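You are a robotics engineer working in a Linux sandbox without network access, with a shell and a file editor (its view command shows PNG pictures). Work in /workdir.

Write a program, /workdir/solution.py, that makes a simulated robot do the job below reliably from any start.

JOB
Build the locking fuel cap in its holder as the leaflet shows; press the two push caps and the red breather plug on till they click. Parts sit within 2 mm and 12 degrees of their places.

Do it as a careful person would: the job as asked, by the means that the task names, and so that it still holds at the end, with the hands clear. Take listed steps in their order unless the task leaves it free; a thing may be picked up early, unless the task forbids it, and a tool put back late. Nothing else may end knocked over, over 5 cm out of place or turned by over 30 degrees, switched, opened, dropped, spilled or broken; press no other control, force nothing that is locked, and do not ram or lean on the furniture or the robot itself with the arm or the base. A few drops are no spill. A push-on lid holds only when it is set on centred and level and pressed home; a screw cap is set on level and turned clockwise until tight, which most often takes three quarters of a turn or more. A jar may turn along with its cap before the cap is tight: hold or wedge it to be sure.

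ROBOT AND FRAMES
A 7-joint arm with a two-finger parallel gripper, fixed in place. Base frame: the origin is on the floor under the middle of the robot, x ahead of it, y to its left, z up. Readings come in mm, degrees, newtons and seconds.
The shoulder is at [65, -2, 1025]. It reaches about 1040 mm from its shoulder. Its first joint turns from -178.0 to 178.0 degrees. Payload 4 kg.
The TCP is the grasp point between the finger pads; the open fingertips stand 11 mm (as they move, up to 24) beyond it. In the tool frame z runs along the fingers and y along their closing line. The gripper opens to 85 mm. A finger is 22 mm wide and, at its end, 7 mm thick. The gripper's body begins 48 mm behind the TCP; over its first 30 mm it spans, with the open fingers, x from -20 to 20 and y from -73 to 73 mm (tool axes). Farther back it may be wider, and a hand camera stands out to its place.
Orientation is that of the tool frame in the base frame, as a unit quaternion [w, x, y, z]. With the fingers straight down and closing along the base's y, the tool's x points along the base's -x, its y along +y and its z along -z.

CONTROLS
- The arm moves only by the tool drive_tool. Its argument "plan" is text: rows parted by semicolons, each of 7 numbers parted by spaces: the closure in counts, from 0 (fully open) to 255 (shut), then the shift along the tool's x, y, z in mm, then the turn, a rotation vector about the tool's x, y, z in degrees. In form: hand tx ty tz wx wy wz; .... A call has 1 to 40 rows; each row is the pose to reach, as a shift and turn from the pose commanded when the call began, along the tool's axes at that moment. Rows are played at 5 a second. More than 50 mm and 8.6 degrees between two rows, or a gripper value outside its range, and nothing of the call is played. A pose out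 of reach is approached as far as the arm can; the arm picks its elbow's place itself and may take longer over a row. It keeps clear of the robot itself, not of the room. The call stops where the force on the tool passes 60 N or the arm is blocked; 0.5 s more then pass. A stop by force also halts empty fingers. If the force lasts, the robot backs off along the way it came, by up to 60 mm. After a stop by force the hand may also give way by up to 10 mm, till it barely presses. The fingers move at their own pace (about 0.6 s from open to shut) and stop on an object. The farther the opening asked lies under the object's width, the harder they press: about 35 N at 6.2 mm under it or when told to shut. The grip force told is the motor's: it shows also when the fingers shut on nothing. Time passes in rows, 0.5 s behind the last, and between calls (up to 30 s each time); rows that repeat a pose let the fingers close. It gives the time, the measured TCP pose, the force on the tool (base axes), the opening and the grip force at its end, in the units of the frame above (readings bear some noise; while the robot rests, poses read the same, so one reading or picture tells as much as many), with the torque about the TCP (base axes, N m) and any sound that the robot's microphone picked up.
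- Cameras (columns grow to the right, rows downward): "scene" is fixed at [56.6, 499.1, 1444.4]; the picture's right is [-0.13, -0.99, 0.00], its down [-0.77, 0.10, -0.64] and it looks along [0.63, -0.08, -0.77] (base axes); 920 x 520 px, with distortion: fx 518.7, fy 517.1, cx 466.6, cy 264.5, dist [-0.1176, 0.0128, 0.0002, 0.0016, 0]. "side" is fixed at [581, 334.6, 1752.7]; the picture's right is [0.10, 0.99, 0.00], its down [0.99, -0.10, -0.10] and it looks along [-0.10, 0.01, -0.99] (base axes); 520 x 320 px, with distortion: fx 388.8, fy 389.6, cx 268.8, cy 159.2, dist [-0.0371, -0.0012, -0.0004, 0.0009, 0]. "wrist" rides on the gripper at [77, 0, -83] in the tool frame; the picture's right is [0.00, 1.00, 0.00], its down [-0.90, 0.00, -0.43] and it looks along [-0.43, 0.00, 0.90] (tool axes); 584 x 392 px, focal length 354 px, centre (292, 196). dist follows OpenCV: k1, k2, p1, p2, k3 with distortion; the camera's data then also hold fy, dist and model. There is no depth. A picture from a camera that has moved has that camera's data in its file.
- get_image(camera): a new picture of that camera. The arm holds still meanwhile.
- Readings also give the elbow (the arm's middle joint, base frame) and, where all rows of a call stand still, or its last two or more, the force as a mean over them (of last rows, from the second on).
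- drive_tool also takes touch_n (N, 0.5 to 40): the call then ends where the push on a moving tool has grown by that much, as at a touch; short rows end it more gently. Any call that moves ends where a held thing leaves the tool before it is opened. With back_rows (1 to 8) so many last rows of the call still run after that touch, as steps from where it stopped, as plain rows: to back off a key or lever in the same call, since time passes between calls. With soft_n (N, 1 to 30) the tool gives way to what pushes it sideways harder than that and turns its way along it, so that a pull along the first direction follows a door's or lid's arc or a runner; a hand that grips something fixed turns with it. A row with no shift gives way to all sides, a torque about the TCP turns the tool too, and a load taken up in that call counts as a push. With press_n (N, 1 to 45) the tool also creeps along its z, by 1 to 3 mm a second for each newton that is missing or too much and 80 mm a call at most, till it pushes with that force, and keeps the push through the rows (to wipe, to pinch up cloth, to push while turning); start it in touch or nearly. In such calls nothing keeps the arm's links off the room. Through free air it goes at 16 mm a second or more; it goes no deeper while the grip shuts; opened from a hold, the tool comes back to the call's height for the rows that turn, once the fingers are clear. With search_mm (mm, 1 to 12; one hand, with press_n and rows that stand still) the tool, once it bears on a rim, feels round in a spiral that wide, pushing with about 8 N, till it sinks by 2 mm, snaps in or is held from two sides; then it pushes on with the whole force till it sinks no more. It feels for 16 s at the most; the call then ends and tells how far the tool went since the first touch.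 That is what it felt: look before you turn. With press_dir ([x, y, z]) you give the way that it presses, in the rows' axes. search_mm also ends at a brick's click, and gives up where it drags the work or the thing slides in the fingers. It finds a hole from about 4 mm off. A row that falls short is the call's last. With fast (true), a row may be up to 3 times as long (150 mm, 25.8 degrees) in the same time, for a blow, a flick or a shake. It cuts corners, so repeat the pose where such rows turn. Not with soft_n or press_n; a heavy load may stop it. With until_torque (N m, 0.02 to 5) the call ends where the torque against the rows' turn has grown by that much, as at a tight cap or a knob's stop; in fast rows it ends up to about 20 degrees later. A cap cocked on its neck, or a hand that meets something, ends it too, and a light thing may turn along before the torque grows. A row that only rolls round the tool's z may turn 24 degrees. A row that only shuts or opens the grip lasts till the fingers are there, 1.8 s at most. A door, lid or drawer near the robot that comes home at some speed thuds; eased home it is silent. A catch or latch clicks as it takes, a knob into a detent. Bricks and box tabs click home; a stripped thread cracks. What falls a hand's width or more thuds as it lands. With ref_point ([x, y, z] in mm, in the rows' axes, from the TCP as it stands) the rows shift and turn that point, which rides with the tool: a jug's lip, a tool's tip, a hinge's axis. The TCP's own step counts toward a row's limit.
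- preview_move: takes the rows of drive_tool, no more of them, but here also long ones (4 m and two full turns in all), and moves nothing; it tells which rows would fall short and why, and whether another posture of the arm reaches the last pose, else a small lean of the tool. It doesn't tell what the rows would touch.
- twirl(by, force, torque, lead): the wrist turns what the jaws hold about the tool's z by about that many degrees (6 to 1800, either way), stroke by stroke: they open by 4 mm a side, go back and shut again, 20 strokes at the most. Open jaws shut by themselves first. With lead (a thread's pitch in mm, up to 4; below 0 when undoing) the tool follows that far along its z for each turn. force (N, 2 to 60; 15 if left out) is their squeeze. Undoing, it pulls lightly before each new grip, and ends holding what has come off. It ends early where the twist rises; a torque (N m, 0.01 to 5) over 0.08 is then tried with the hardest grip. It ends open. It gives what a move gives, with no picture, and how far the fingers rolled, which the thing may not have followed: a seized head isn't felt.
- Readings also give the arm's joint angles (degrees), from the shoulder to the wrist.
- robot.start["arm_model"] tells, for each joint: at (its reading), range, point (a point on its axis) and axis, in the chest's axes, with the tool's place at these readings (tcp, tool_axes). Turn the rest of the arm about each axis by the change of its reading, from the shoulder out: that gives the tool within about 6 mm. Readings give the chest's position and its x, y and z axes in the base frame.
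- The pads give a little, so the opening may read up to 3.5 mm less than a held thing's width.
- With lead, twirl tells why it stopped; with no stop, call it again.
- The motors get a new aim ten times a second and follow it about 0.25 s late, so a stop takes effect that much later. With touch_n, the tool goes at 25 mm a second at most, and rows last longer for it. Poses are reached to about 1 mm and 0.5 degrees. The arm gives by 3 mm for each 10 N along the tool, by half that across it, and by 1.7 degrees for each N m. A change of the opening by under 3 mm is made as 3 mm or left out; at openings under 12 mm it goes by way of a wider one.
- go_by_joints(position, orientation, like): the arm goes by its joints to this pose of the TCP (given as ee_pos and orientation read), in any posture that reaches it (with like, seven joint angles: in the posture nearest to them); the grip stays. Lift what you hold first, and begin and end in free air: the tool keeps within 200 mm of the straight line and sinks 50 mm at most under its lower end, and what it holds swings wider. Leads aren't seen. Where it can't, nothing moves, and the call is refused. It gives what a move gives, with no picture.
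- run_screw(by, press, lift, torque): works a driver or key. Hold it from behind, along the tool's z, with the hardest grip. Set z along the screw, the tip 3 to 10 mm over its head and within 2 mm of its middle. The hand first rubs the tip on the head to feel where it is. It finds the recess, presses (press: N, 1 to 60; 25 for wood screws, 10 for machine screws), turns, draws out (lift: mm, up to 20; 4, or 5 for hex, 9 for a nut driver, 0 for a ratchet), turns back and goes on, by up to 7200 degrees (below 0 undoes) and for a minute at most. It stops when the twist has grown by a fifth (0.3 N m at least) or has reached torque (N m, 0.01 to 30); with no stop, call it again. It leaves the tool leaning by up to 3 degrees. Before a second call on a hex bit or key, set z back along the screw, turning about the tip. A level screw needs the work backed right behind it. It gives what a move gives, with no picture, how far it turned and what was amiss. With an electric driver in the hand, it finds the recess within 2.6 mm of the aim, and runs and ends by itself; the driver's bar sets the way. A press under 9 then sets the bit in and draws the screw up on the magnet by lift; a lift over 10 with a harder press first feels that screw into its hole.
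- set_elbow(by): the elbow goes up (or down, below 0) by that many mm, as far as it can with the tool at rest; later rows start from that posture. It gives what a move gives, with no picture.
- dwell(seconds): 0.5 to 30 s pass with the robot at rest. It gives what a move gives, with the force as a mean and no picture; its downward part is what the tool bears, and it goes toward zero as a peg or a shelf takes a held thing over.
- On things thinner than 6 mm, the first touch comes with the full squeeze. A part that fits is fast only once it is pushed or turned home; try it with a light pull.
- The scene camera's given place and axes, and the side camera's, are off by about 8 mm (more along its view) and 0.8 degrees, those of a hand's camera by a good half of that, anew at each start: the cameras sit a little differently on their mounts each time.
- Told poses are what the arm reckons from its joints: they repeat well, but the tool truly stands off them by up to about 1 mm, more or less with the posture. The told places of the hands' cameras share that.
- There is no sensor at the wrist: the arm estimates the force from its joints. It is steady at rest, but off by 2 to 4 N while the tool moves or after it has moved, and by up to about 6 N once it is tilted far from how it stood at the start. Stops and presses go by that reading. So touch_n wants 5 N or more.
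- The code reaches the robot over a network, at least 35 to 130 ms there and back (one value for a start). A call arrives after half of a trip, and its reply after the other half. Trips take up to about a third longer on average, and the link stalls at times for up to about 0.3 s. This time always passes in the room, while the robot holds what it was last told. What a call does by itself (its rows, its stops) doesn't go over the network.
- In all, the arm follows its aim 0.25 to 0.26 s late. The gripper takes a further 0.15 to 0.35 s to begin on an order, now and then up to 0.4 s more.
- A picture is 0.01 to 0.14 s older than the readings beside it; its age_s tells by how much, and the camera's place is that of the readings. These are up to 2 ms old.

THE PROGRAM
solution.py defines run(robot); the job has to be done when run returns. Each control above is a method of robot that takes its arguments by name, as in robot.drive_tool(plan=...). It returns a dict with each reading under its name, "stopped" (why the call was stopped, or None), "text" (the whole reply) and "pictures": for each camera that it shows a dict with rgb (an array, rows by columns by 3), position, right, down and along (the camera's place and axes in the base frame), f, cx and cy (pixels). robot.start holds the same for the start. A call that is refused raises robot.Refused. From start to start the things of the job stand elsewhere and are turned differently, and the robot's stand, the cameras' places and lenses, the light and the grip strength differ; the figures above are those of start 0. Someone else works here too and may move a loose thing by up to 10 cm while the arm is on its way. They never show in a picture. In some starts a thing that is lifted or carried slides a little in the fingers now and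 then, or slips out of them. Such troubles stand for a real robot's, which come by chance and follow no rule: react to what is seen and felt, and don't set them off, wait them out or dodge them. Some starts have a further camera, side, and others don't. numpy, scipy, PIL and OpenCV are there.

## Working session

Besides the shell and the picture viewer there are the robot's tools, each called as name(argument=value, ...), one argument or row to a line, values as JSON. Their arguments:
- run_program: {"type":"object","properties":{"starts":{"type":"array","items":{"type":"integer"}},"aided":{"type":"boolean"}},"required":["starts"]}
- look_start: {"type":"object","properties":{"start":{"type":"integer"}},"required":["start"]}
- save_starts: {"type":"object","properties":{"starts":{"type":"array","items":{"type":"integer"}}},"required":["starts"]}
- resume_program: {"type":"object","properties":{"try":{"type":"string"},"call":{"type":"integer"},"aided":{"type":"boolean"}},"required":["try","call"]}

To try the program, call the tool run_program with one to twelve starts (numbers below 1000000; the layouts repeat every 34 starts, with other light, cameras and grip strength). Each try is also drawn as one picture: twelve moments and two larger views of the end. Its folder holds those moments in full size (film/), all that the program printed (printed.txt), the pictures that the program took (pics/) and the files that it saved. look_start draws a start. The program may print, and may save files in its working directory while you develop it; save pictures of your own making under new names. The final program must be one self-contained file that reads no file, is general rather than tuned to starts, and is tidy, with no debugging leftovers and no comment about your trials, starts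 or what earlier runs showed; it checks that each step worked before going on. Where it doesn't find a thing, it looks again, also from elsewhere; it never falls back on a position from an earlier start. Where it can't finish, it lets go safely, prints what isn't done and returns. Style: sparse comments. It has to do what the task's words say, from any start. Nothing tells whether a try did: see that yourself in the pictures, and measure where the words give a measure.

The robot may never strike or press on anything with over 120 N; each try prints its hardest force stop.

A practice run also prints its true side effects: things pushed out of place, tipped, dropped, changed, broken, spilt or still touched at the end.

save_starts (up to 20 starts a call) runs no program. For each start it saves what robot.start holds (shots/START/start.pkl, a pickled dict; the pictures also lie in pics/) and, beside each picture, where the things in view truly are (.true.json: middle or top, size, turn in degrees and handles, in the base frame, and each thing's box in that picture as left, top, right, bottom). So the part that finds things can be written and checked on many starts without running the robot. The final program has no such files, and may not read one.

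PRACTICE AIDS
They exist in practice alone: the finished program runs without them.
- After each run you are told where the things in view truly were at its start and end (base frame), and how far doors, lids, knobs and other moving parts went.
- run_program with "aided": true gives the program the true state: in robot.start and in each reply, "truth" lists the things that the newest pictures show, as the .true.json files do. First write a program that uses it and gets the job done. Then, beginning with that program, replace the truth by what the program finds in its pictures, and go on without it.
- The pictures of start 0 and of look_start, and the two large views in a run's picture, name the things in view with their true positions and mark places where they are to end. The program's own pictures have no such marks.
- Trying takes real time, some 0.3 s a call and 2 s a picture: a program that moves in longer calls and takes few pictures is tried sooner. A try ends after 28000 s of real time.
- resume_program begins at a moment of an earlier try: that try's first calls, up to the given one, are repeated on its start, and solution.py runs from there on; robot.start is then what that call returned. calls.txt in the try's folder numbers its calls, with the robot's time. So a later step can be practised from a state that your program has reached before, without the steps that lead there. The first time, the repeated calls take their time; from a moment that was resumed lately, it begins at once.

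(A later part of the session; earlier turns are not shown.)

```bash
cd /workdir && ls && wc -l src/*.py && python sm.py 40 | head -150
```

```text
base.py
c1.py
c10.py
c11.py
c2.py
c3.py
c4.pkl
c4.py
c5.py
c6.py
c7.py
c8.py
c9.py
cal0.npy
cp.py
cs0.pkl
d1.py
d2.py
d3.py
d4.py
data.py
dbg.py
dry.py
e1.py
e2.py
e3.py
e4.py
ed.py
ex.py
fe.py
hl.py
ins.py
lib.py
m1.py
m1b.py
m2.py
m3.py
m4.py
m5.py
m6.py
m7.py
m8.py
m9.py
meas.py
mk.sh
mx.sh
ov.py
pics
pp.py
q.py
rl.py
runs
s1.py
se.py
sh.py
shots
sl.py
sm.py
solution.py
sp.py
src
st.py
start0
t.py
tr.py
vw.py
x1.py
x2.py
x3.py
x4.py
x5.py
x6.py
x7.py
x8.py
x9.py
xh.py
   77 src/a_head.py
  133 src/b_shape.py
  217 src/c_parts.py
  161 src/d_view.py
  123 src/e_arm.py
  103 src/f_eye.py
  289 src/g_scene.py
  165 src/h_hand.py
  364 src/i_job.py
 1632 total
040_start13 562s z740.11 n12|barrel seat(0.38 0.3 0.3 -0.2 p21)|body ex(0.00 d63 t0/0) SRCH0 DROP <rt slipped out pic 61 @191> seat(0.22 0.1 -0.6 -0.3 p63) ex(0.27 d99 t0/180) SRCH0 ex(0.38 d6 t0/180) <has moved in the fingers pic 70 @216> ex(0.37) sp sp sp <doesn't go in pic 81 @264> ex(0.35 d6 t0/180) SRCH0 ex(0.34 d6 t0/180) SRCH1 seat(0.23 0.2 -0.6 -0.4 p94) ex(0.27 d92 t0/180) SRCH2 SRCH3 SRCH4 SRCH5 => Stopped, as the body wasn't found. Not fitted: body, cam, latch, latch, cover, cap, cap, p
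040_start14 436s z740.05 n12|barrel DROP <rt slipped out pic 16 @42> seat(0.00 0.1 0.2 0.2 p18) ex(0.34 d46 t110/90) SRCH0 ex(0.43 d1 t90/90) RELOC ROOM <hand can't get at pic 22 @58> ex(0.48 d1 t90/90) RELOC ROOM <hand can't get at pic 24 @65> ex(0.44 d1 t90/90) RELOC ROOM <hand can't get at pic 26 @72> ex(0.44 d1 t90/90) RELOC ROOM <hand can't get at pic 28 @79> ex(0.44 d1 t90/90) RELOC ROOM <hand can't get at pic 30 @86> ex(0.44 d0 t90/90) RELOC ROOM <hand can't get at pic 32 @93> ex(0.47 d1 t90/90) RELOC ROOM <hand can't get at pic 34 @100> ex(0.43 d1 t90/90) RELOC ROOM <hand can't get at pic 36 @107> ex(0.43 d1 t90/90) RELOC ROOM <hand can't get at pic 38 @114> ex(0.44 d1 t90/90) RELOC ROOM <hand can't get at pic 40 @121> ex(0.46 d1 t90/90) RELOC ROOM <hand can't get at pic 42 @128> ex(0.42 d1 t90/90) RELOC ROOM <hand can't get at pic 44 @135> ex(0.46 d1 t90/90) RELOC ROOM <hand can't get at pic 46 @142> ex(0.42 d1 t90/90) RELOC ROOM <hand can't get at pic 48 @149> ex(0.44 d1 t90/90) RELOC ROOM <hand can't get at pic 50 @156> ex(0.44 d1 t90/90) RELOC ROOM <hand can't get at pic 52 @163> ex(0.45  => Stopped, as the barrel couldn't be fitted. Not fitted: barrel, spring, plate, gasket, body
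040_start15 1025s z739.78 n12|cam DROP <rt slipped out pic 63 @202> seat(0.23 -0.3 -0.3 -0.6 p65) ex(0.43 d7 t90/74) SRCH0 SRCH1 seat(0.24 -0.1 -0.1 0.2 p74) ex(0.74 d1 t106/74) RELOC ex(0.72 d1 t90/90) RELOC ex(0.67 d1 t90/90) RELOC ex(0.70 d1 t90/90) RELOC ex(0.70 d1 t90/90) RELOC ex(0.71 d1 t90/90) RELOC ex(0.70 d1 t90/90) RELOC ex(0.72 d1 t90/90) RELOC ex(0.68 d1 t90/90) RELOC ex(0.67 d1 t90/90) RELOC ex(0.68 d1 t90/90) RELOC ex(0.70 d1 t90/90) RELOC ex(0.69 d1 t90/90) RELOC ex(0.69 d1 t90/90) RELOC ex(0.69 d1 t90/90) RELOC ex(0.69 d1 t90/90) RELOC ex(0.70 d1 t90/90) RELOC ex(0.67 d1 t90/90) RELOC ex(0.65 d1 t90/90) RELOC ex(0.70 d1 t90/90) RELOC ex(0.69 d1 t90/90) RELOC ex(0.64 d1 t90/90) RELOC ex(0.69 d1 t90/90) RELOC => Stopped, as the cam couldn't be fitted. Not fitted: cam, latch, latch, cover, cap, cap, pl
040_start16 483s z740.31 n12|barrel DROP <rt slipped out pic 17 @44> seat(0.00 -0.1 0.2 0.9 p19) ex(0.39 d61 t0/90) <isn't where it was pic 20 @53> ex(0.15 d58 t0/90) SRCH0 ex(0.56 d12 t90/90) RELOC ROOM <hand can't get at pic 26 @70> ex(0.50 d0 t90/90) RELOC|spring ex(0.75 d2 t5/0) seat(0.63 -0.3 0.3 5.2 p48)|gasket DROP <rt slipped out pic 64 @210> seat(0.00 -0.2 0.7 0.3 p66) ex(0.08 d45 t0/20) SRCH0 SRCH1 seat(0.00 -0.3 0.5 0.3 p75) ex(0.06 d45 t0/20) SRCH2 SRCH3 SRCH4 SRCH5 => Stopped, as the gasket wasn't found. Not fitted: gasket, body, cam, latch, latch, cover, c
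```

```bash
cd /workdir && cat src/a_*.py src/b_*.py src/c_*.py
```

```text
"""Builds the locking fuel cap in its holder.

Parts are found and measured by fitting edge models to pictures of the hand camera, which is
calibrated on the holder. Lengths are in mm, angles in degrees, poses are 4 x 4 matrices.
"""
import itertools

import cv2
import numpy as np
from scipy.optimize import least_squares
from scipy.spatial.transform import Rotation

X, Y, Z = np.eye(3)


def pose(at=(0, 0, 0), turn=(0, 0, 0)):
    T = np.eye(4)
    T[:3, :3] = cv2.Rodrigues(np.radians(np.asarray(turn, float)))[0]
    T[:3, 3] = at
    return T


def shift(x=0.0, y=0.0, z=0.0):
    return pose((x, y, z))


def spin(axis, angle):
    return pose(turn=axis * angle)


def inv(T):
    out = np.eye(4)
    out[:3, :3] = T[:3, :3].T
    out[:3, 3] = -T[:3, :3].T @ T[:3, 3]
    return out


def apply(T, points):
    return np.asarray(points, float) @ T[:3, :3].T + T[:3, 3]


def turn_of(T):
    return Rotation.from_matrix(T[:3, :3]).as_rotvec(degrees=True)


def yaw_of(T):
    return np.degrees(np.arctan2(T[1, 0] - T[0, 1], T[0, 0] + T[1, 1]))


def heading(v):
    return np.degrees(np.arctan2(v[1], v[0]))


def norm(v):
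    return np.linalg.norm(v, axis=-1)


def wrap(angle, period=360.0):
    return (angle + period / 2) % period - period / 2


def angle_between(a, b):
    return np.degrees(np.arccos(np.clip(a @ b / (norm(a) * norm(b)), -1, 1)))


def moved(T, by):
    out = T.copy()
    out[:3, 3] += by
    return out


def placed(T, at):
    out = T.copy()
    out[:3, 3] = at
    return out


class Shape:
    """A solid of cones and blocks, added or cut in order, with the edges that a picture can show."""

    def __init__(self, step=1.0):
        self.step = step
        self.solids, self.walls, self.lines, self.soft = [], [], [], []

    def ring(self, r, z, at=(0, 0), soft=False):
        """A round edge; a soft one shows only where it forms the outline."""
        a = np.linspace(0, 2 * np.pi, max(12, int(2 * np.pi * r / self.step)), endpoint=False)
        c, s = np.cos(a), np.sin(a)
        (self.soft if soft else self.lines).append(np.c_[at[0] + r * c, at[1] + r * s, z + 0 * a, -s, c, 0 * a])
        return self

    def line(self, a, b):
        a, b = np.array(a, float), np.array(b, float)
        n = max(2, int(norm(b - a) / self.step))
        t = (np.arange(n)[:, None] + 0.5) / n
        self.lines.append(np.c_[a + (b - a) * t, np.tile((b - a) / norm(b - a), (n, 1))])
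        return self

    def cone(self, r, z0, z1, at=(0, 0), top=None, cut=False, rims=(0, 1)):
        top = r if top is None else top
        slope = (top - r) / (z1 - z0)

        def holds(p):
            z = p[..., 2]
            inside = (p[..., 0] - at[0]) ** 2 + (p[..., 1] - at[1]) ** 2 < (r + slope * (z - z0)) ** 2
            return inside & (z >= z0) & (z <= z1)
        self.solids.append((holds, cut))
        for k in rims:
            self.ring((r, top)[k], (z0, z1)[k], at)
        n = round(np.hypot(z1 - z0, top - r) / self.step)
        if not cut and n:
            self.walls += [(*at, z0 + h, r + slope * h, slope) for h in (np.arange(n) + 0.5) / n * (z1 - z0)]
        return self

    def lathe(self, profile, cut=False):
        """A smooth round solid; the profile is (r, z) from the bottom up."""
        for (r, z), (top, height) in zip(profile, profile[1:]):
            self.cone(r, z, height, top=top, cut=cut, rims=()).ring(top, height, soft=True)
        return self.ring(*profile[0], soft=True)

    def prism(self, outline, y0, y1, cut=False, edges=True):
        """The convex outline, (x, z) counter-clockwise, drawn out along y."""
        sides = list(zip(outline, outline[1:] + outline[:1]))

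        def holds(p):
            inside = (p[..., 1] >= y0) & (p[..., 1] <= y1)
            for a, b in sides:
                inside &= (b[0] - a[0]) * (p[..., 2] - a[1]) >= (b[1] - a[1]) * (p[..., 0] - a[0])
            return inside
        self.solids.append((holds, cut))
        for a, b in sides if edges else ():
            self.line((a[0], y0, a[1]), (a[0], y1, a[1]))
            for y in (y0, y1):
                self.line((a[0], y, a[1]), (b[0], y, b[1]))
        return self

    def block(self, xs, ys, zs, **how):
        return self.prism([(xs[0], zs[0]), (xs[1], zs[0]), (xs[1], zs[1]), (xs[0], zs[1])], *ys, **how)

    def holds(self, points):
        inside = np.zeros(points.shape[:-1], bool)
        for holds, cut in self.solids:
            inside = inside & ~holds(points) if cut else inside | holds(points)
        return inside

    def finish(self):
        """Keeps the lines that are real creases."""
        lines, self.soft = (np.vstack([np.zeros((0, 6)), *found]) for found in (self.lines, self.soft))
        u = np.cross(lines[:, 3:], [0.31, 0.17, 0.93])
        u /= norm(u)[:, None]
        a = np.linspace(0, 2 * np.pi, 48, endpoint=False)[:, None, None]
        share = self.holds(lines[:, :3] + 0.15 * (np.cos(a) * u + np.sin(a) * np.cross(lines[:, 3:], u))).mean(0)
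        bounds = np.vstack([lines, self.soft])[:, :3]
        self.low, self.high = bounds.min(0) - 1, bounds.max(0) + 1
        lines = lines[(abs(share - 0.5) > 0.06) & (abs(share - 0.5) < 0.45)]
        self.lines = lines[np.sort(np.unique(lines[:, :3].round(1), axis=0, return_index=True)[1])]
        self.walls = np.array(self.walls).reshape(-1, 5)
        self.points = np.vstack([self.lines[::2], self.soft[::4]])[:, :3]
        return self

    def hides(self, points, eye):
        """Whether the solid stands between the points and the eye, both in its own frame."""
        way = eye - points
        way = np.where(abs(way) < 1e-6, 1e-6, way) / norm(way)[:, None]
        a, b = (self.low - points) / way, (self.high - points) / way
        near, far = np.maximum(np.minimum(a, b).max(1), 0.6), np.maximum(a, b).min(1)
        hidden = far > near
        if hidden.any():
            t = near[hidden, None] + (far - near)[hidden, None] * np.linspace(0, 1, 30) ** 1.5
            hidden[hidden] = self.holds(points[hidden, None] + way[hidden, None] * t[..., None]).any(1)
        return hidden

    def edges(self, eye):
        """Points and directions of the creases and outlines that show from the eye."""
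        x, y, z, r, slope = self.walls.T
        c = (r + slope * (eye[2] - z)) / np.maximum(np.hypot(eye[0] - x, eye[1] - y), 1e-6)
        way = (eye - self.soft[:, :3]) / norm(eye - self.soft[:, :3])[:, None] / 4
        found = [self.lines, self.soft[~self.holds(self.soft[:, :3] + way) & ~self.holds(self.soft[:, :3] - way)]]
        for side in (-1, 1):
            a = np.arctan2(eye[1] - y, eye[0] - x) + side * np.arccos(np.clip(c, -1, 1))
            out = np.c_[np.cos(a), np.sin(a), 0 * a]
            rim = np.c_[x, y, z] + out * r[:, None]
            real = (abs(c) < 1) & self.holds(rim - 0.1 * out) & ~self.holds(rim + 0.1 * out)
            found.append(np.c_[rim, out * slope[:, None] + Z][real])
        found = np.vstack(found)
        return found[~self.hides(found[:, :3], eye)]


class Group:
    """Shapes at fixed poses that act as one."""

    def __init__(self, items):
        self.items = items

    def hides(self, points, eye, but=None):
        hidden = np.zeros(len(points), bool)
        for k, (shape, T) in enumerate(self.items):
            if k != but:
                hidden |= shape.hides(apply(inv(T), points), apply(inv(T), eye))
        return hidden

    def edges(self, eye):
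        found = []
        for k, (shape, T) in enumerate(self.items):
            lines = shape.edges(apply(inv(T), eye))
            lines = np.c_[apply(T, lines[:, :3]), lines[:, 3:] @ T[:3, :3].T]
            found.append(lines[~self.hides(lines[:, :3], eye, but=k)])
        return np.vstack(found)


POST, PIN, OPEN = 14.5, 15.0, 85.0
CORNERS = np.array([(-1, -1), (1, -1), (1, 1), (-1, 1)])
BOLTS = CORNERS * (53, 36)
PLATE_TOP, BOARD_TOP, PEDESTAL_TOP = 8.0, 12.0, 20.0


def holder_shape():
    s = Shape(2).block((-61, 61), (-45, 45), (0, PLATE_TOP)).cone(44, PLATE_TOP, 16.7, rims=(1,))
    s.cone(40, PLATE_TOP, 16.7, cut=True, rims=(1,))
    for at in BOLTS:
        s.cone(4.2, PLATE_TOP, 10.8, at, rims=(1,))
    return s


def shell_shape():
    s = Shape(1.2).cone(39, 0, 12.5, rims=(1,)).cone(36.2, 5, 12.5, cut=True, rims=(1,))
    s.cone(21.6, 5, 18, rims=(1,)).cone(21.6, 18, 19, top=20.4, rims=(1,)).cone(18, 5, 19, cut=True, rims=(1,))
    s.cone(10.1, 5, 25.8, rims=(1,)).cone(7.1, 5, 25.8, cut=True, rims=(1,))
    s.block((-10.5, 10.5), (-1.7, 1.7), (5, 25.8), cut=True)
    for y in (-POST, POST):
        s.cone(2, 5, 45, (0, y), rims=()).cone(2, 45, 46.1, (0, y), top=1.3, rims=(1,))
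    return s


def barrel_shape():
    s = Shape(0.7).cone(6.8, 0, 20.4).block((-3.5, 3.5), (-1.25, 1.25), (20.4, 29.8))
    for z in np.arange(5) * 3.0 + 5.2:
        s.block((-8.8, 8.8), (-1.3, 1.3), (z, z + 1), edges=False)
    for x in (-8.8, 8.8):
        for y in (-1.3, 1.3):
            s.line((x, y, 5.2), (x, y, 18.2))
    return s


def spring_shape():
    section = [(0.17, 1), (0.64, 1.23), (0.9, 1.58), (1, 2), (1, 4), (0.9, 4.42), (0.64, 4.77), (0.17, 5)]
    return Shape(1.5).lathe([(23.1 + r, z) for r, z in section]).lathe([(23.1 - r, z) for r, z in section], cut=True)


def plate_shape():
    return Shape(1.5).cone(30, 0, 2.3).cone(22.4, 0, 2.3, cut=True)


def gasket_shape():
    s = Shape(1.5).cone(28, 0, 1, top=29, rims=(1,)).cone(29, 1, 4.4, rims=(1,)).cone(29, 4.4, 5.4, top=28, rims=(1,))
    return s.cone(22, 0, 4.4, cut=True, rims=(1,)).cone(22, 4.4, 5.4, top=22.8, cut=True, rims=(1,)).ring(22, 0.01)


def body_shape():
    s = Shape().cone(21, 0, 10.9).cone(10.3, 0, 10.9, cut=True)
    s.block((-22, 22), (-7.4, 7.4), (7, 10.9), cut=True).ring(21, 7).ring(10.3, 7)
    for side in (-1, 1):
        s.cone(4.15, 10.9, 17.3, (0, side * POST)).cone(2.45, 0, 17.3, (0, side * POST), cut=True)
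        s.cone(1.8, 7, 14, (side * PIN, 0), rims=(0,)).cone(1.8, 14, 15, (side * PIN, 0), top=1.1, rims=(1,))
    return s


def cam_shape():
    return Shape(0.6).cone(6.6, 0, 10).block((-3.7, 3.7), (-1.65, 1.65), (0, 10), cut=True)


def latch_shape():
    outline = [(-7.7, 0), (12.2, 0), (12.2, 1.9), (5, 10), (-7.7, 10)]
    return Shape(0.7).prism(outline, -7, 7).cone(2.05, 0, 10, cut=True)


def cover_shape():
    s = Shape().cone(21, 0, 2.4).cone(4.15, 0, 2.4, cut=True)
    for y in (-POST, POST):
        s.cone(2.35, 0, 2.4, (0, y), cut=True)
    return s


def cap_shape():
    s = Shape(0.6).cone(5.9, 0, 6.5, rims=(0,)).lathe([(5.9, 6.5), (5.5, 7.7), (4.7, 8.6), (2.3, 9.6)])
    return s.cone(2, 0, 7, cut=True, rims=(0,))


def plug_shape():
    s = Shape(0.6).cone(3.6, 0, 2.8).cone(6.95, 2.8, 10.9).cone(6.95, 10.9, 12, top=6)
    return s.cone(1.2, 4, 12, cut=True)


def circle(r, z, n=16):
    a = np.linspace(0, 2 * np.pi, n, endpoint=False)
    return np.c_[r * np.cos(a), r * np.sin(a), np.full(n, z)]


class Kind:
    """A kind of part. Its core lies inside the solid; tint is its colour against white, shade its contrast."""

    def __init__(self, name, shape, radius, height, core, tint, shade=0, period=0, rests=()):
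        self.name, self.shape, self.radius, self.height = name, shape.finish(), radius, height
        self.core, self.tint, self.shade, self.period = circle(*core), np.array(tint), shade, period
        self.hull = np.vstack([shape.points, Z * height, (0, 0, 0)])
        self.middle, self.large = X * (self.hull[:, 0].min() + self.hull[:, 0].max()) / 2 + Z * height / 2, radius > 15
        self.seated, self.shows_swing = 0.5, True
        self.mark = (self.core, self.tint) if norm(tint) > 0.5 else None
        self.rests = [self.grounded(T) for T in (np.eye(4), *rests)]

    def grounded(self, T):
        """The pose shifted so that the part rests over the origin."""
        return moved(T, -np.r_[apply(T, self.middle)[:2], apply(T, self.hull)[:, 2].min()])

    def likeness(self, tone):
        """How well tones, taken against white and the surroundings, suit this kind. Glare takes colour away."""
        strength = np.clip(tone[..., :2] @ self.tint / (self.tint @ self.tint + 1e-9), 0.55, 1.3)
        miss = norm(tone[..., :2] - strength[..., None] * self.tint) / (0.09 + 0.25 * norm(self.tint) + 0.06 * (self.shade < 0))
        return np.exp(-miss ** 4 / 2) * (np.clip(tone[..., 2] * self.shade / 0.2, 0, 1) if self.shade else 1)

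    def resting_poses(self, at):
        """Every way to rest over this point, in lists of one attitude each."""
        for rest in self.rests:
            period = 360 if abs(rest[2, 2]) < 0.5 else self.period
            yield [pose(at, Z * yaw) @ rest for yaw in range(0, period or 1, 3 if self.large else 15)]


HOLDER, SHELL = holder_shape().finish(), shell_shape().finish()
BOARD = Shape(6).block((-95, 95), (-95, 95), (0, BOARD_TOP)).finish()
LEAFLET = Shape(6).prism([(0, 0), (190, 0), (139, 265)], -210, 210).finish()
STEEL, BRASS, WOOD, GREEN = (-0.08, 0.1), (0.17, -0.65), (0.17, -0.14), (-0.21, 0.0)
UPTURNED, LYING = spin(X, 180), spin(Y, -90)
BARREL = Kind("barrel", barrel_shape(), 6.8, 29.8, (4, 17), STEEL, period=180, rests=[LYING @ spin(Z, a) for a in (55, 90, 125)])
SPRING = Kind("spring", spring_shape(), 24.2, 6, (23.3, 3), (0.03, 0.02), shade=-1)
PLATE = Kind("plate", plate_shape(), 30, 2.3, (26, 1), BRASS)
GASKET = Kind("gasket", gasket_shape(), 29, 5.4, (25.5, 3), (-0.65, -0.35))
BODY = Kind("body", body_shape(), 21, 17.3, (17, 5), STEEL, period=180)
CAM = Kind("cam", cam_shape(), 6.6, 10, (4.6, 9.5), (0, 0), shade=1, period=180, rests=[LYING @ spin(Z, a) for a in (0, 60, 120)])
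LATCH = Kind("latch", latch_shape(), 7, 10, (4, 6), BRASS, period=360, rests=[UPTURNED, LYING, spin(X, 90), spin(X, -90)])
COVER = Kind("cover", cover_shape(), 21, 2.4, (9, 1), (-0.02, 0.04), period=180)
CAP = Kind("cap", cap_shape(), 5.9, 9.6, (3.5, 5), (-0.05, 0.08), shade=-1, rests=[UPTURNED, LYING])
PLUG = Kind("plug", plug_shape(), 6.95, 12, (4, 7), (0.8, 0), rests=[UPTURNED, LYING])
RINGS = (SPRING, PLATE, GASKET)
BARREL.shows_swing = CAP.shows_swing = False
# In its tower the barrel shows few edges, but its brass wafers show in the slots.
BARREL.seated = 0.25
BARREL.mark = np.array(list(itertools.product((-8.3, -7.5, 7.5, 8.3), (-0.6, 0, 0.6), [18.2]))), np.array(BRASS)


def fingertip(width):
    """How far the fingertips stand beyond the TCP at this opening."""
    return np.sqrt(57.5 ** 2 - (width - 11) ** 2 / 4) - 33.4


def fingers_shape(width):
    s, tip = Shape(50), fingertip(width)
    for side in (-1, 1):
        for half, inner, outer, end in ((11.5, 0.2, 7.5, 0.5), (8.5, 7, 14.5, -7.5), (14, 1, 60, -38)):
            ys = sorted((side * (width / 2 + inner), side * (width / 2 + outer)))
            s.block((-half, half), ys, (tip - 60, tip + end))
    return s.finish()


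def hand_points(width):
    """Points on the outside of the fingers, the palm, the camera and the wrist, in the tool's frame."""
    fingers = [(x, side * (width / 2 + out), fingertip(width) - back) for x in np.linspace(-11, 11, 9)
               for out, back in ((0, 0), (3.5, 0), (7, 0), (0, 8), (14.5, 8), (24, 35)) for side in (-1, 1)]
    palm = [(x, y, z) for x in (-20, 20) for y in np.linspace(-1, 1, 9) * (56 + width / 5) for z in (-48, -78)]
    camera = [(x, y, z) for x in (50, 75, 100) for y in np.linspace(-45, 45, 5) for z in (-70, -115)]
    return np.vstack([fingers, palm, camera, *(circle(47, z) for z in range(-90, -341, -35))])


class Grip:
    """A way to hold a part: the width, the lowest and highest place for the fingertips, and the hand's yaws.

    The grip lies offset along the part's x and leans that way by roll. The fingers open wider by gap and keep air
    under them; with air below 0 they scrape the ground. In the shell they stay above floor.
    """

    def __init__(self, width, low, high, yaws=(0,), offset=0, tilt=0, roll=0, gap=14, air=0.5, floor=0):
        self.width, self.low, self.high, self.offset, self.roll = width, low, high, offset, roll
        self.gap, self.air, self.floor = gap, air, floor
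        self.yaws, self.tilts = [yaw + flip for yaw in yaws for flip in (0, 180)], range(-tilt, tilt + 1, 5)


class Step:
    """A part's seat in the shell's frame. The part engages depth above it and, till it is pressed, stands proud."""

    def __init__(self, kind, seat, grips, depth, turns=(0,), parent=None, proud=0):
        self.kind, self.grips, self.depth, self.parent, self.proud = kind, grips, depth, parent, proud
        self.seats = [seat @ spin(Z, turn + flip) for turn in turns for flip in range(0, 360, kind.period or 180)]


ANY = range(0, 180, 15)
CAP_GRIPS, LATCH_GRIPS = [Grip(11.8, 2.5, 4, floor=39.5)], [Grip(14, 5, 6.5, offset=3, floor=30.7)]
# The gasket is taken by its wall, so that it stays round; on its pedestal only a leaning hand gets deep enough.
GASKET_GRIPS = [Grip(9.7, 0.6, 1.2, (90,), offset=24.2, floor=19.4),
                Grip(9.7, -0.8, -0.4, (90,), offset=22.8, roll=25, gap=8, air=-3.1, floor=13.3)]
STEPS = [
    Step(BARREL, shift(z=5), [Grip(7, 22.3, 24, (90,), floor=26.8)], 21),
    Step(SPRING, shift(z=5), [Grip(48.4, 1.5, 3.5, tilt=20, floor=13)], 14, ANY),
    Step(PLATE, shift(z=11), [Grip(60, -2.6, 0.3, tilt=20, air=-2.6, floor=13.5)], 8, ANY),
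    Step(GASKET, shift(z=13.2), GASKET_GRIPS, 7, proud=4.3),
    Step(BODY, shift(z=19), [Grip(42, 2.5, 4.5, ANY, tilt=20, floor=20)], 27),
    Step(CAM, shift(z=26), [Grip(13.2, 6, 7, (90,), floor=35)], 9, parent=BARREL),
    Step(LATCH, shift(PIN + 0.3, 0, 26), LATCH_GRIPS, 8, parent=BODY),
    Step(LATCH, spin(Z, 180) @ shift(PIN + 0.3, 0, 26), LATCH_GRIPS, 8, parent=BODY),
    Step(COVER, shift(z=36.4), [Grip(42, -2, 0.3, ANY, tilt=20, air=-2, floor=36.7)], 9.8),
    Step(CAP, shift(0, POST, 38.8), CAP_GRIPS, 7.4, (90,), proud=1.4),
    Step(CAP, shift(0, -POST, 38.8), CAP_GRIPS, 7.4, (90,), proud=1.4),
    Step(PLUG, shift(z=36.1), [Grip(13.9, 4.5, 7, floor=39.5)], 2.8, (90,), parent=COVER, proud=1.2),
]
# Grips that serve only to move a standing part to where the hand can take it well.
CARRYING_GRIPS = {
    BARREL: [Grip(13.6, 8, 14, (0, -30, -15, 15, 30), tilt=40), Grip(17.6, 8, 12, (90,), tilt=40)],
    SPRING: [Grip(48.4, 1, 3.5, tilt=40)],
    PLATE: [Grip(60, -2.6, 0.5, tilt=40, air=-2.6)],
    GASKET: [Grip(9.7, 0.6, 1.2, (90,), offset=24.2, tilt=30), GASKET_GRIPS[1]],
    BODY: [Grip(42, 2, 5.5, ANY, tilt=40)],
    CAM: [Grip(13.2, 3, 7, ANY, tilt=40)],
    LATCH: [Grip(14, 3, 6.5, tilt=40), Grip(19.9, 0.5, 0.8, (90,), offset=2.25)],
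    COVER: [Grip(42, -2, 0.5, ANY, tilt=40, air=-2)],
    CAP: [Grip(11.8, 1.5, 4.5, tilt=40)],
    PLUG: [Grip(13.9, 4, 8, tilt=40)],
}
```

```bash
cd /workdir && cat src/d_*.py src/e_*.py src/f_*.py
```

```text
class View:
    """A picture of the hand camera, with the camera's and the tool's pose."""

    def __init__(self, picture, width):
        self.told = pose(picture["position"])
        u, _, v = np.linalg.svd(np.c_[picture["right"], picture["down"], picture["along"]])
        self.told[:3, :3] = u @ v
        self.cam = self.tool = self.told
        self.f, self.centre = picture["f"], np.array([picture["cx"], picture["cy"]]) - 0.5
        self.rgb = picture["rgb"]
        self.size = np.array(self.rgb.shape[1::-1])
        self.fingers = fingers_shape(width)
        self.image = cv2.GaussianBlur(np.sqrt(self.rgb.astype(np.float32) + 6) * 16, (0, 0), 0.7)
        gx, gy = (cv2.Sobel(self.image, cv2.CV_32F, *d, scale=0.125) for d in ((1, 0), (0, 1)))
        power = (gx * gx + gy * gy).sum(2)
        self.noise = max(2.5 * np.sqrt(np.percentile(power, 35)), 2.0)
        # Edge directions as doubled angles, so that the sign of an edge doesn't count.
        self.grain = np.dstack([(gx * gx - gy * gy).sum(2), 2 * (gx * gy).sum(2)]) / (power + self.noise ** 2)[..., None]
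        self.grain = self.grain.astype(np.float32)

    @property
    def eye(self):
        return self.cam[:3, 3]

    def project(self, points):
        q = apply(inv(self.cam), points)
        return q[..., :2] / np.maximum(q[..., 2:], 1e-3) * self.f + self.centre

    def at_height(self, pixels, z):
        q = (np.asarray(pixels, float) - self.centre) / self.f
        way = q @ self.cam[:3, :2].T + self.cam[:3, 2]
        return self.eye + way * ((z - self.eye[2]) / np.minimum(way[..., 2], -1e-3))[..., None]

    def shows(self, points, others=(), border=3):
        uv = self.project(points)
        seen = ((uv > border) & (uv < self.size - 1 - border)).all(-1)
        for shape, T in [(self.fingers, self.tool), *others]:
            if seen.any():
                seen[seen] = ~shape.hides(apply(inv(T), points[seen]), apply(inv(T), self.eye))
        return seen

    def tones(self, points):
        """Log colours at the points that show: red and blue against green, and brightness."""
        seen = self.shows(points)
        col, row = self.project(points[seen]).round().astype(int).T
        r, g, b = np.log((self.image[row, col] / 16) ** 2 + 2).T
        return seen, np.c_[r - g, b - g, (r + g + b) / 3]

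    def edges(self, shape, T, others=()):
        """The model's edges that show here, in the model's frame."""
        lines = shape.edges(apply(inv(T), self.eye))
        lines = lines[self.shows(apply(T, lines[:, :3]), others)]
        way = apply(inv(T), self.eye) - lines[:, :3]
        return lines[norm(np.cross(way, lines[:, 3:])) > 0.25 * norm(way)]

    def draw(self, lines, T):
        """Pixels of the edges and the normals across them."""
        uv = self.project(apply(T, lines[:, :3]))
        along = self.project(apply(T, lines[:, :3] + 0.1 * lines[:, 3:])) - uv
        return uv, along[:, ::-1] * [-1, 1] / np.maximum(norm(along), 1e-9)[:, None]

    def nearest_edges(self, uv, normal, reach):
        """For each pixel, the offset of the picture's edge along the normal, and its weight."""
        steps = np.arange(-int(6 * reach + 5), int(6 * reach + 5) + 1) / 3
        profile = sample(self.image, uv[:, None] + normal[:, None] * steps[:, None], cv2.INTER_CUBIC)
        slope, steps = norm(profile[:, 4:] - profile[:, :-4]) * 0.75, steps[2:-2]
        left, mid, right = slope[:, :-2], slope[:, 1:-1], slope[:, 2:]
        merit = np.sqrt(mid) * ((mid >= left) & (mid > right)) * np.exp(-0.5 * (steps[1:-1] / reach) ** 2)
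        at = np.arange(len(uv)), merit.argmax(1)
        left, mid, right = left[at], mid[at], right[at]
        offset = steps[1:-1][at[1]] + np.clip((left - right) / np.minimum(left - 2 * mid + right, -1e-6), -1, 1) / 6
        return offset, (merit[at] > 0) * mid ** 2 / (mid ** 2 + 4 * self.noise ** 2)

    def agreement(self, lines, T):
        """How well the picture's edges run along the model's, from -1 to 1."""
        if len(lines) < 12:
            return 0.0
        uv, normal = self.draw(lines, T)
        return float((sample(self.grain, uv[:, None])[:, 0] * doubled(normal)).sum(1).mean())

    def pull(self, points, normal):
        """Pixels along the normals for each mm that the points move."""
        q = apply(inv(self.cam), points)
        return np.c_[normal, -(normal * q[:, :2]).sum(1) / q[:, 2]] * self.f / q[:, 2:] @ self.cam[:3, :3].T


def sample(image, uv, how=cv2.INTER_LINEAR):
    return cv2.remap(image, uv.astype(np.float32), None, how, borderMode=cv2.BORDER_REPLICATE)


def doubled(normal):
    return np.c_[normal[:, 0] ** 2 - normal[:, 1] ** 2, 2 * normal[:, 0] * normal[:, 1]]


def search(view, shape, poses, radius, others=()):
    """Slides each pose level by up to radius to where it suits the picture; the best come first."""
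    found = []
    for T in poses:
        lines = view.edges(shape, T, others)
        if len(lines) < 12:
            continue
        uv, normal = view.draw(lines, T)
        middle = apply(T, lines[:, :3].mean(0))
        reach = int(radius * view.f / norm(middle - view.eye)) + 1
        low = np.floor(uv.min(0)).astype(int) - 1
        size = np.ceil(uv.max(0)).astype(int) + 2 - low
        stamp = np.zeros((size[1], size[0], 2), np.float32)
        cell = np.round(uv - low).astype(int)
        np.add.at(stamp, (cell[:, 1], cell[:, 0]), doubled(normal) / len(uv))
        window = cv2.warpAffine(view.grain, np.c_[np.eye(2), reach - low], tuple(map(int, size + 2 * reach)))
        _, score, _, at = cv2.minMaxLoc(cv2.matchTemplate(window, stamp, cv2.TM_CCORR))
        found.append((score, moved(T, view.at_height(view.project(middle) + at - reach, middle[2]) - middle)))
    return sorted(found, key=lambda item: -item[0])


def solve(rows, misses, weights, slack, drift, reach):
    """A robust least-squares step; drift is how far the unknowns already are from their prior."""
    step = np.zeros(len(slack))
    for _ in range(4):
        w = weights / (1 + (2.5 * (misses - rows @ step) / reach) ** 2)
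        step = np.linalg.solve(rows.T @ (rows * w[:, None]) + np.diag(1 / slack ** 2),
                               rows.T @ (w * misses) - drift / slack ** 2)
    return step


def nudged(T, step, axes=np.eye(3)):
    """The pose shifted, and turned about its own origin, along these axes."""
    return placed(pose(turn=axes @ step[3:]) @ T, T[:3, 3] + axes @ step[:3])


def slopes(view, lines, T, reach, axes=np.eye(3)):
    """How the edges' pixels follow a nudge of the pose, how far they miss, and their weights."""
    uv, normal = view.draw(lines, T)
    points = apply(T, lines[:, :3])
    pull = view.pull(points, normal)
    rows = np.c_[pull @ axes, np.radians(np.cross(points - T[:3, 3], pull) @ axes)]
    return (rows, *view.nearest_edges(uv, normal, reach))


NARROW, WIDE = (2.5, 1.5, 1.2, 0.9, 0.9), (6, 4, 2.5, 1.5, 1.2, 0.9, 0.9)


def fit(views, shape, prior, slack, others=(), axes=np.eye(3), reaches=NARROW):
    """The pose that lays the model's edges on the pictures', and how well they agree."""
    slack, drift, T = np.array(slack, float), np.zeros(6), prior
    for k, reach in enumerate(reaches):
        if k % 2 == 0 and k < len(reaches) - 1:
            seen = [(view, view.edges(shape, T, others)) for view in views]
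            seen = [(view, lines) for view, lines in seen if len(lines) >= 12]
        if not seen:
            return prior, 0.0
        data = zip(*(slopes(view, lines, T, reach, axes) for view, lines in seen))
        drift += solve(*map(np.concatenate, data), slack, drift, reach)
        T = nudged(prior, drift, axes)
    return T, np.mean([view.agreement(lines, T) for view, lines in seen])


def best_of(fits):
    return max(fits, key=lambda item: item[1], default=(None, 0.0))


DOWN = spin(Y, 180)


def hand_pose(at, yaw, lean=(0, 0, 0)):
    """The tool pointing down, turned by yaw, then swung by the level rotation vector lean."""
    return pose(at, lean) @ spin(Z, yaw) @ DOWN


def yaw_and_lean(T):
    axis = np.cross(-Z, T[:3, 2])
    lean = axis / max(norm(axis), 1e-9) * angle_between(-Z, T[:3, 2])
    return yaw_of(pose(turn=-lean) @ T @ DOWN), lean


class Arm:
    """Drives the tool to poses in the base frame and keeps track of what was commanded."""

    def __init__(self, robot):
        self.robot, self.closure, self.clicks = robot, 0, 0
        self.read(robot.start)
        self.aim = self.now
        model = robot.start["arm_model"]
        joints = np.array(model["point"]) + robot.start["chest position"]
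        self.base = np.r_[joints[0, :2], joints[1, 2]]
        self.upper, self.fore = norm(joints[3] - joints[1]), norm(joints[5] - joints[3])
        self.hand = norm(np.add(model["tcp"], robot.start["chest position"]) - joints[5])

    def read(self, reply):
        w, x, y, z = reply["orientation"]
        self.reply, self.width = reply, reply["gripper_width"]
        self.now = pose(reply["ee_pos"], Rotation.from_quat([x, y, z, w]).as_rotvec(degrees=True))
        heard = [line for line in reply.get("text", "").splitlines() if line.startswith("heard")]
        self.clicks += any("snap" in line or "click" in line for line in heard)

    @property
    def mishap(self):
        return "a part slipped out" if "left the tool" in (self.reply["stopped"] or "") else "the arm was stopped"

    def outward(self, at):
        return np.r_[(at - self.base)[:2], 0] / norm((at - self.base)[:2])

    def posture(self, T):
        """With the elbow up: the reach to spare, the wrist's bend and the hand's roll at this pose."""
        to_wrist = T[:3, 3] - self.hand * T[:3, 2] - self.base
        span, out = norm(to_wrist), np.r_[to_wrist[:2], 0] / norm(to_wrist[:2])
        sag = np.arccos(np.clip((span ** 2 + self.fore ** 2 - self.upper ** 2) / (2 * span * self.fore), -1, 1))
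        pitch = np.arctan2(to_wrist[2], to_wrist @ out) - sag
        fore = out * np.cos(pitch) + Z * np.sin(pitch)
        hinge = np.cross(fore, T[:3, 2])
        bend = angle_between(fore, T[:3, 2]) * np.sign(hinge @ np.cross(Z, out))
        return self.upper + self.fore - span, bend, heading([-hinge @ T[:3, 1], hinge @ T[:3, 0]])

    def reaches(self, T, spare=10):
        left, bend, roll = self.posture(T)
        return spare < left < 370 and 22 < bend < 110 and abs(roll) < 165

    def play(self, poses, **how):
        """Plays the poses as rows; False if the call ended early."""
        for k in range(0, len(poses), 40):
            rows = [inv(self.aim) @ T for T in poses[k:k + 40]]
            plan = ";".join("%d %.2f %.2f %.2f %.3f %.3f %.3f" % (self.closure, *T[:3, 3], *turn_of(T)) for T in rows)
            self.read(self.robot.drive_tool(plan=plan, **how))
            self.aim = poses[k:k + 40][-1]
            if self.reply["stopped"] or "out of reach" in self.reply["text"]:
                self.aim = self.now
                return False
        return True

    def line(self, start, end, step):
        """Rows from start to end that keep the wrist's roll inside its range."""
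        (yaw0, lean0), (yaw1, lean1) = yaw_and_lean(start), yaw_and_lean(end)
        roll0, roll1 = self.posture(start)[2], self.posture(end)[2]
        if start is self.aim:
            roll0 += 360 * round((self.reply["joint angles"][6] - roll0) / 360)
        if abs(roll1 - roll0) > 340:
            roll1 = roll0
        turn = roll1 - roll0 + wrap(yaw1 - yaw0 - roll1 + roll0)
        way = end[:3, 3] - start[:3, 3]
        n = int(max(norm(way) / step, (abs(turn) + norm(lean1 - lean0)) / 8.3)) + 1
        return [hand_pose(start[:3, 3] + way * t, yaw0 + turn * t, lean0 + (lean1 - lean0) * t)
                for t in np.arange(1, n + 1) / n]

    def follow(self, poses, step=45.0):
        """Goes through the poses in free air."""
        rows = []
        for start, end in zip([self.aim] + poses, poses):
            rows += self.line(start, end, step)
        done = self.play(rows)
        miss = inv(self.aim) @ self.now
        trust = 1.0 if norm(miss[:3, 3]) > 1.8 or norm(turn_of(miss)) > 0.8 else 0.3
        self.aim = self.aim @ pose(miss[:3, 3] * trust, turn_of(miss) * trust)
        return done

    def slide(self, by, step=10.0, **how):
        n = int(norm(np.asarray(by, float)) / step) + 1
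        return self.play([moved(self.aim, np.multiply(by, (k + 1) / n)) for k in range(n)], **how)

    def lift(self, by):
        """Rises straight up, also after a stop on the way."""
        goal = self.now[2, 3] + by
        for _ in range(2):
            if self.slide(Z * (goal - self.aim[2, 3]), 8):
                break

    def grip(self, width):
        self.closure = int(np.clip(round(255 - 3 * width), 0, 255))
        self.play([self.aim] * 2)

    def push(self, force, **how):
        """Presses straight down from where the tool is."""
        self.play([self.aim] * 8, press_n=force, press_dir=(-self.aim[2, :3]).tolist(), **how)
        self.aim = self.now

    def unwind(self, azimuth):
        """Brings the arm into its plain posture, elbow up, high over the bench at this bearing."""
        T = hand_pose(self.base + apply(spin(Z, azimuth), (520, 0, 35)), azimuth - 90)
        x, y, z, w = Rotation.from_matrix(T[:3, :3]).as_quat()
        try:
            self.read(self.robot.go_by_joints(position=T[:3, 3].tolist(), orientation=[w, x, y, z],
                                              like=[azimuth, 20, 0, 85, 0, 80, 90]))
            self.aim = self.now
        except self.robot.Refused:
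            self.follow([T])


class Eye:
    """The hand camera: takes views, and learns how it truly sits on the hand."""

    def __init__(self, arm):
        self.arm, self.fault, self.mounts = arm, np.eye(4), []
        self.look()

    def look(self):
        view = View(self.arm.robot.get_image(camera="wrist")["pictures"]["wrist"], self.arm.width)
        self.mounts.append(inv(self.arm.now) @ view.told)
        self.mount = pose(np.median([T[:3, 3] for T in self.mounts], 0), np.median([turn_of(T) for T in self.mounts], 0))
        view.cam, view.tool = view.told @ self.fault, view.told @ inv(self.mount)
        return view

    def viewpoint(self, at, distance, yaw, tilt=0, lean=(0, 0, 0)):
        """The tool pose that shows this point in the picture's middle at this distance."""
        T = hand_pose((0, 0, 0), yaw, lean) @ spin(Y, tilt)
        return placed(T, at - apply(T @ self.mount @ self.fault, Z * distance))

    def sight_fingertips(self, views):
        """The point between the fully open fingertips, in the camera's frame."""
        tip, edges = fingertip(OPEN), Shape()
        for y in (-OPEN / 2, OPEN / 2):
            edges.line((-7, y, tip), (7, y, tip))
        slack, drift = np.array([0.01, 5, 5, 0.01, 0.01, 0.01]), np.zeros(6)
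        for reach in (3, 2, 1.2, 0.9):
            data = zip(*(slopes(view, np.vstack(edges.lines), view.tool @ pose(drift[:3]), reach, view.tool[:3, :3])
                         for view in views))
            drift += solve(*map(np.concatenate, data), slack, drift, reach)
        return apply(inv(self.mount @ self.fault), drift[:3] + Z * tip)

    def calibrate(self, sightings, holder, tips=None):
        """Sightings are views with the holder's pose in the camera's frame. Gives the holder and the scatter."""
        def misses(x):
            fault = pose(x[:3], x[3:6])
            out = [x[:3] / (4, 4, 8), x[3:6] / 0.4]
            if tips is not None:
                out.append((apply(self.mount @ fault, tips) - Z * fingertip(OPEN))[1:] / 0.15)
            for view, seen in sightings:
                reckoned = inv(view.told @ fault) @ pose(x[6:9], Z * x[9])
                far = max(norm(seen[:3, 3]) / 200, 1)
                out.append((apply(reckoned, 12 * Z) - apply(seen, 12 * Z)) / (0.25 * far, 0.25 * far, 0.4 * far ** 2))
                out.append(turn_of(inv(reckoned) @ seen) / (0.8, 0.8, 0.2))
            return np.concatenate(out)
        best = least_squares(misses, np.r_[np.zeros(6), holder[:3, 3], yaw_of(holder)], loss="soft_l1")
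        self.fault = pose(best.x[:3], best.x[3:6])
        for view, _ in sightings:
            view.cam = view.told @ self.fault
        return pose(best.x[6:9], Z * best.x[9]), best.fun.std()


def sight_holder(view, guess, depth, turn, radius):
    """The holder's pose in a view, where its distance, turn and place are this uncertain."""
    way = guess[:3, 3] - view.eye
    steps = np.arange(-int(50 * depth / norm(way)), int(50 * depth / norm(way)) + 1) / 50
    poses = [moved(guess, way * s) @ spin(Z, a) for s in steps for a in np.arange(-turn, turn + 1, 2)]
    fits = [fit([view], HOLDER, T, (3, 3, 3, 0.3, 0.3, 1)) for _, T in search(view, HOLDER, poses, radius)[:3]]
    return best_of(fits)


def peaks(response, apart, least):
    """Pixels of the local maxima, strongest first."""
    row, col = np.nonzero((response >= cv2.dilate(response, np.ones((int(apart) | 1,) * 2))) & (response > least))
    return np.c_[col, row][np.argsort(-response[row, col])]


def roundness(view, radii):
    """For each pixel, how well circles of these radii round it suit the picture's edges."""
    half = int(max(radii)) + 3
    offset = np.mgrid[-half:half + 1, -half:half + 1][::-1].reshape(2, -1).T
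    weight = sum(np.maximum(1 - abs(norm(offset) - r), 0) for r in radii)
    stamp = doubled(offset / np.maximum(norm(offset), 1)[:, None]) * (weight / weight.sum())[:, None]
    stamp = stamp.reshape(2 * half + 1, -1, 2)
    return sum(cv2.filter2D(view.grain[..., k], -1, stamp[..., k], borderType=cv2.BORDER_CONSTANT) for k in (0, 1))


def busyness(view, radius):
    """For each pixel, how much of its surroundings is edges that run in different directions."""
    grain = view.grain * norm(view.grain)[..., None]
    mean = cv2.GaussianBlur(np.dstack([grain, norm(grain)]), (0, 0), radius)
    return mean[..., 2] - norm(mean[..., :2])


def spot_holder(view):
    """The holder's pose in a view from straight above, at any distance: a pale ring on a green plate."""
    rings = []
    for distance in np.geomspace(220, 700, 40):
        response = roundness(view, view.f / distance * np.array([44, 39.5]))
        for pixel in peaks(response, 30, 0.25)[:4]:
            at = view.at_height(pixel, view.eye[2] - distance)
            ring, plate = view.tones(at + circle(42, 0, 32))[1], view.tones(at + circle(49, -8, 32))[1]
            if len(ring) > 24 and len(plate) > 24:
                contrast = plate - np.median(ring, 0)
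                green = (norm(contrast[:, :2] - GREEN) < 0.12) & (contrast[:, 2] < -0.2)
                rings.append((response[pixel[1], pixel[0]] * green.mean(), at - 16 * Z))
    fits = []
    for score, at in sorted(rings, key=lambda item: -item[0])[:3]:
        if score > 0.1:
            found = search(view, HOLDER, [pose(at, Z * yaw) for yaw in range(-90, 90, 3)], 4)
            fits += [sight_holder(view, T, 16, 2, 4) for _, T in found[:1]]
    return best_of(fits)
```

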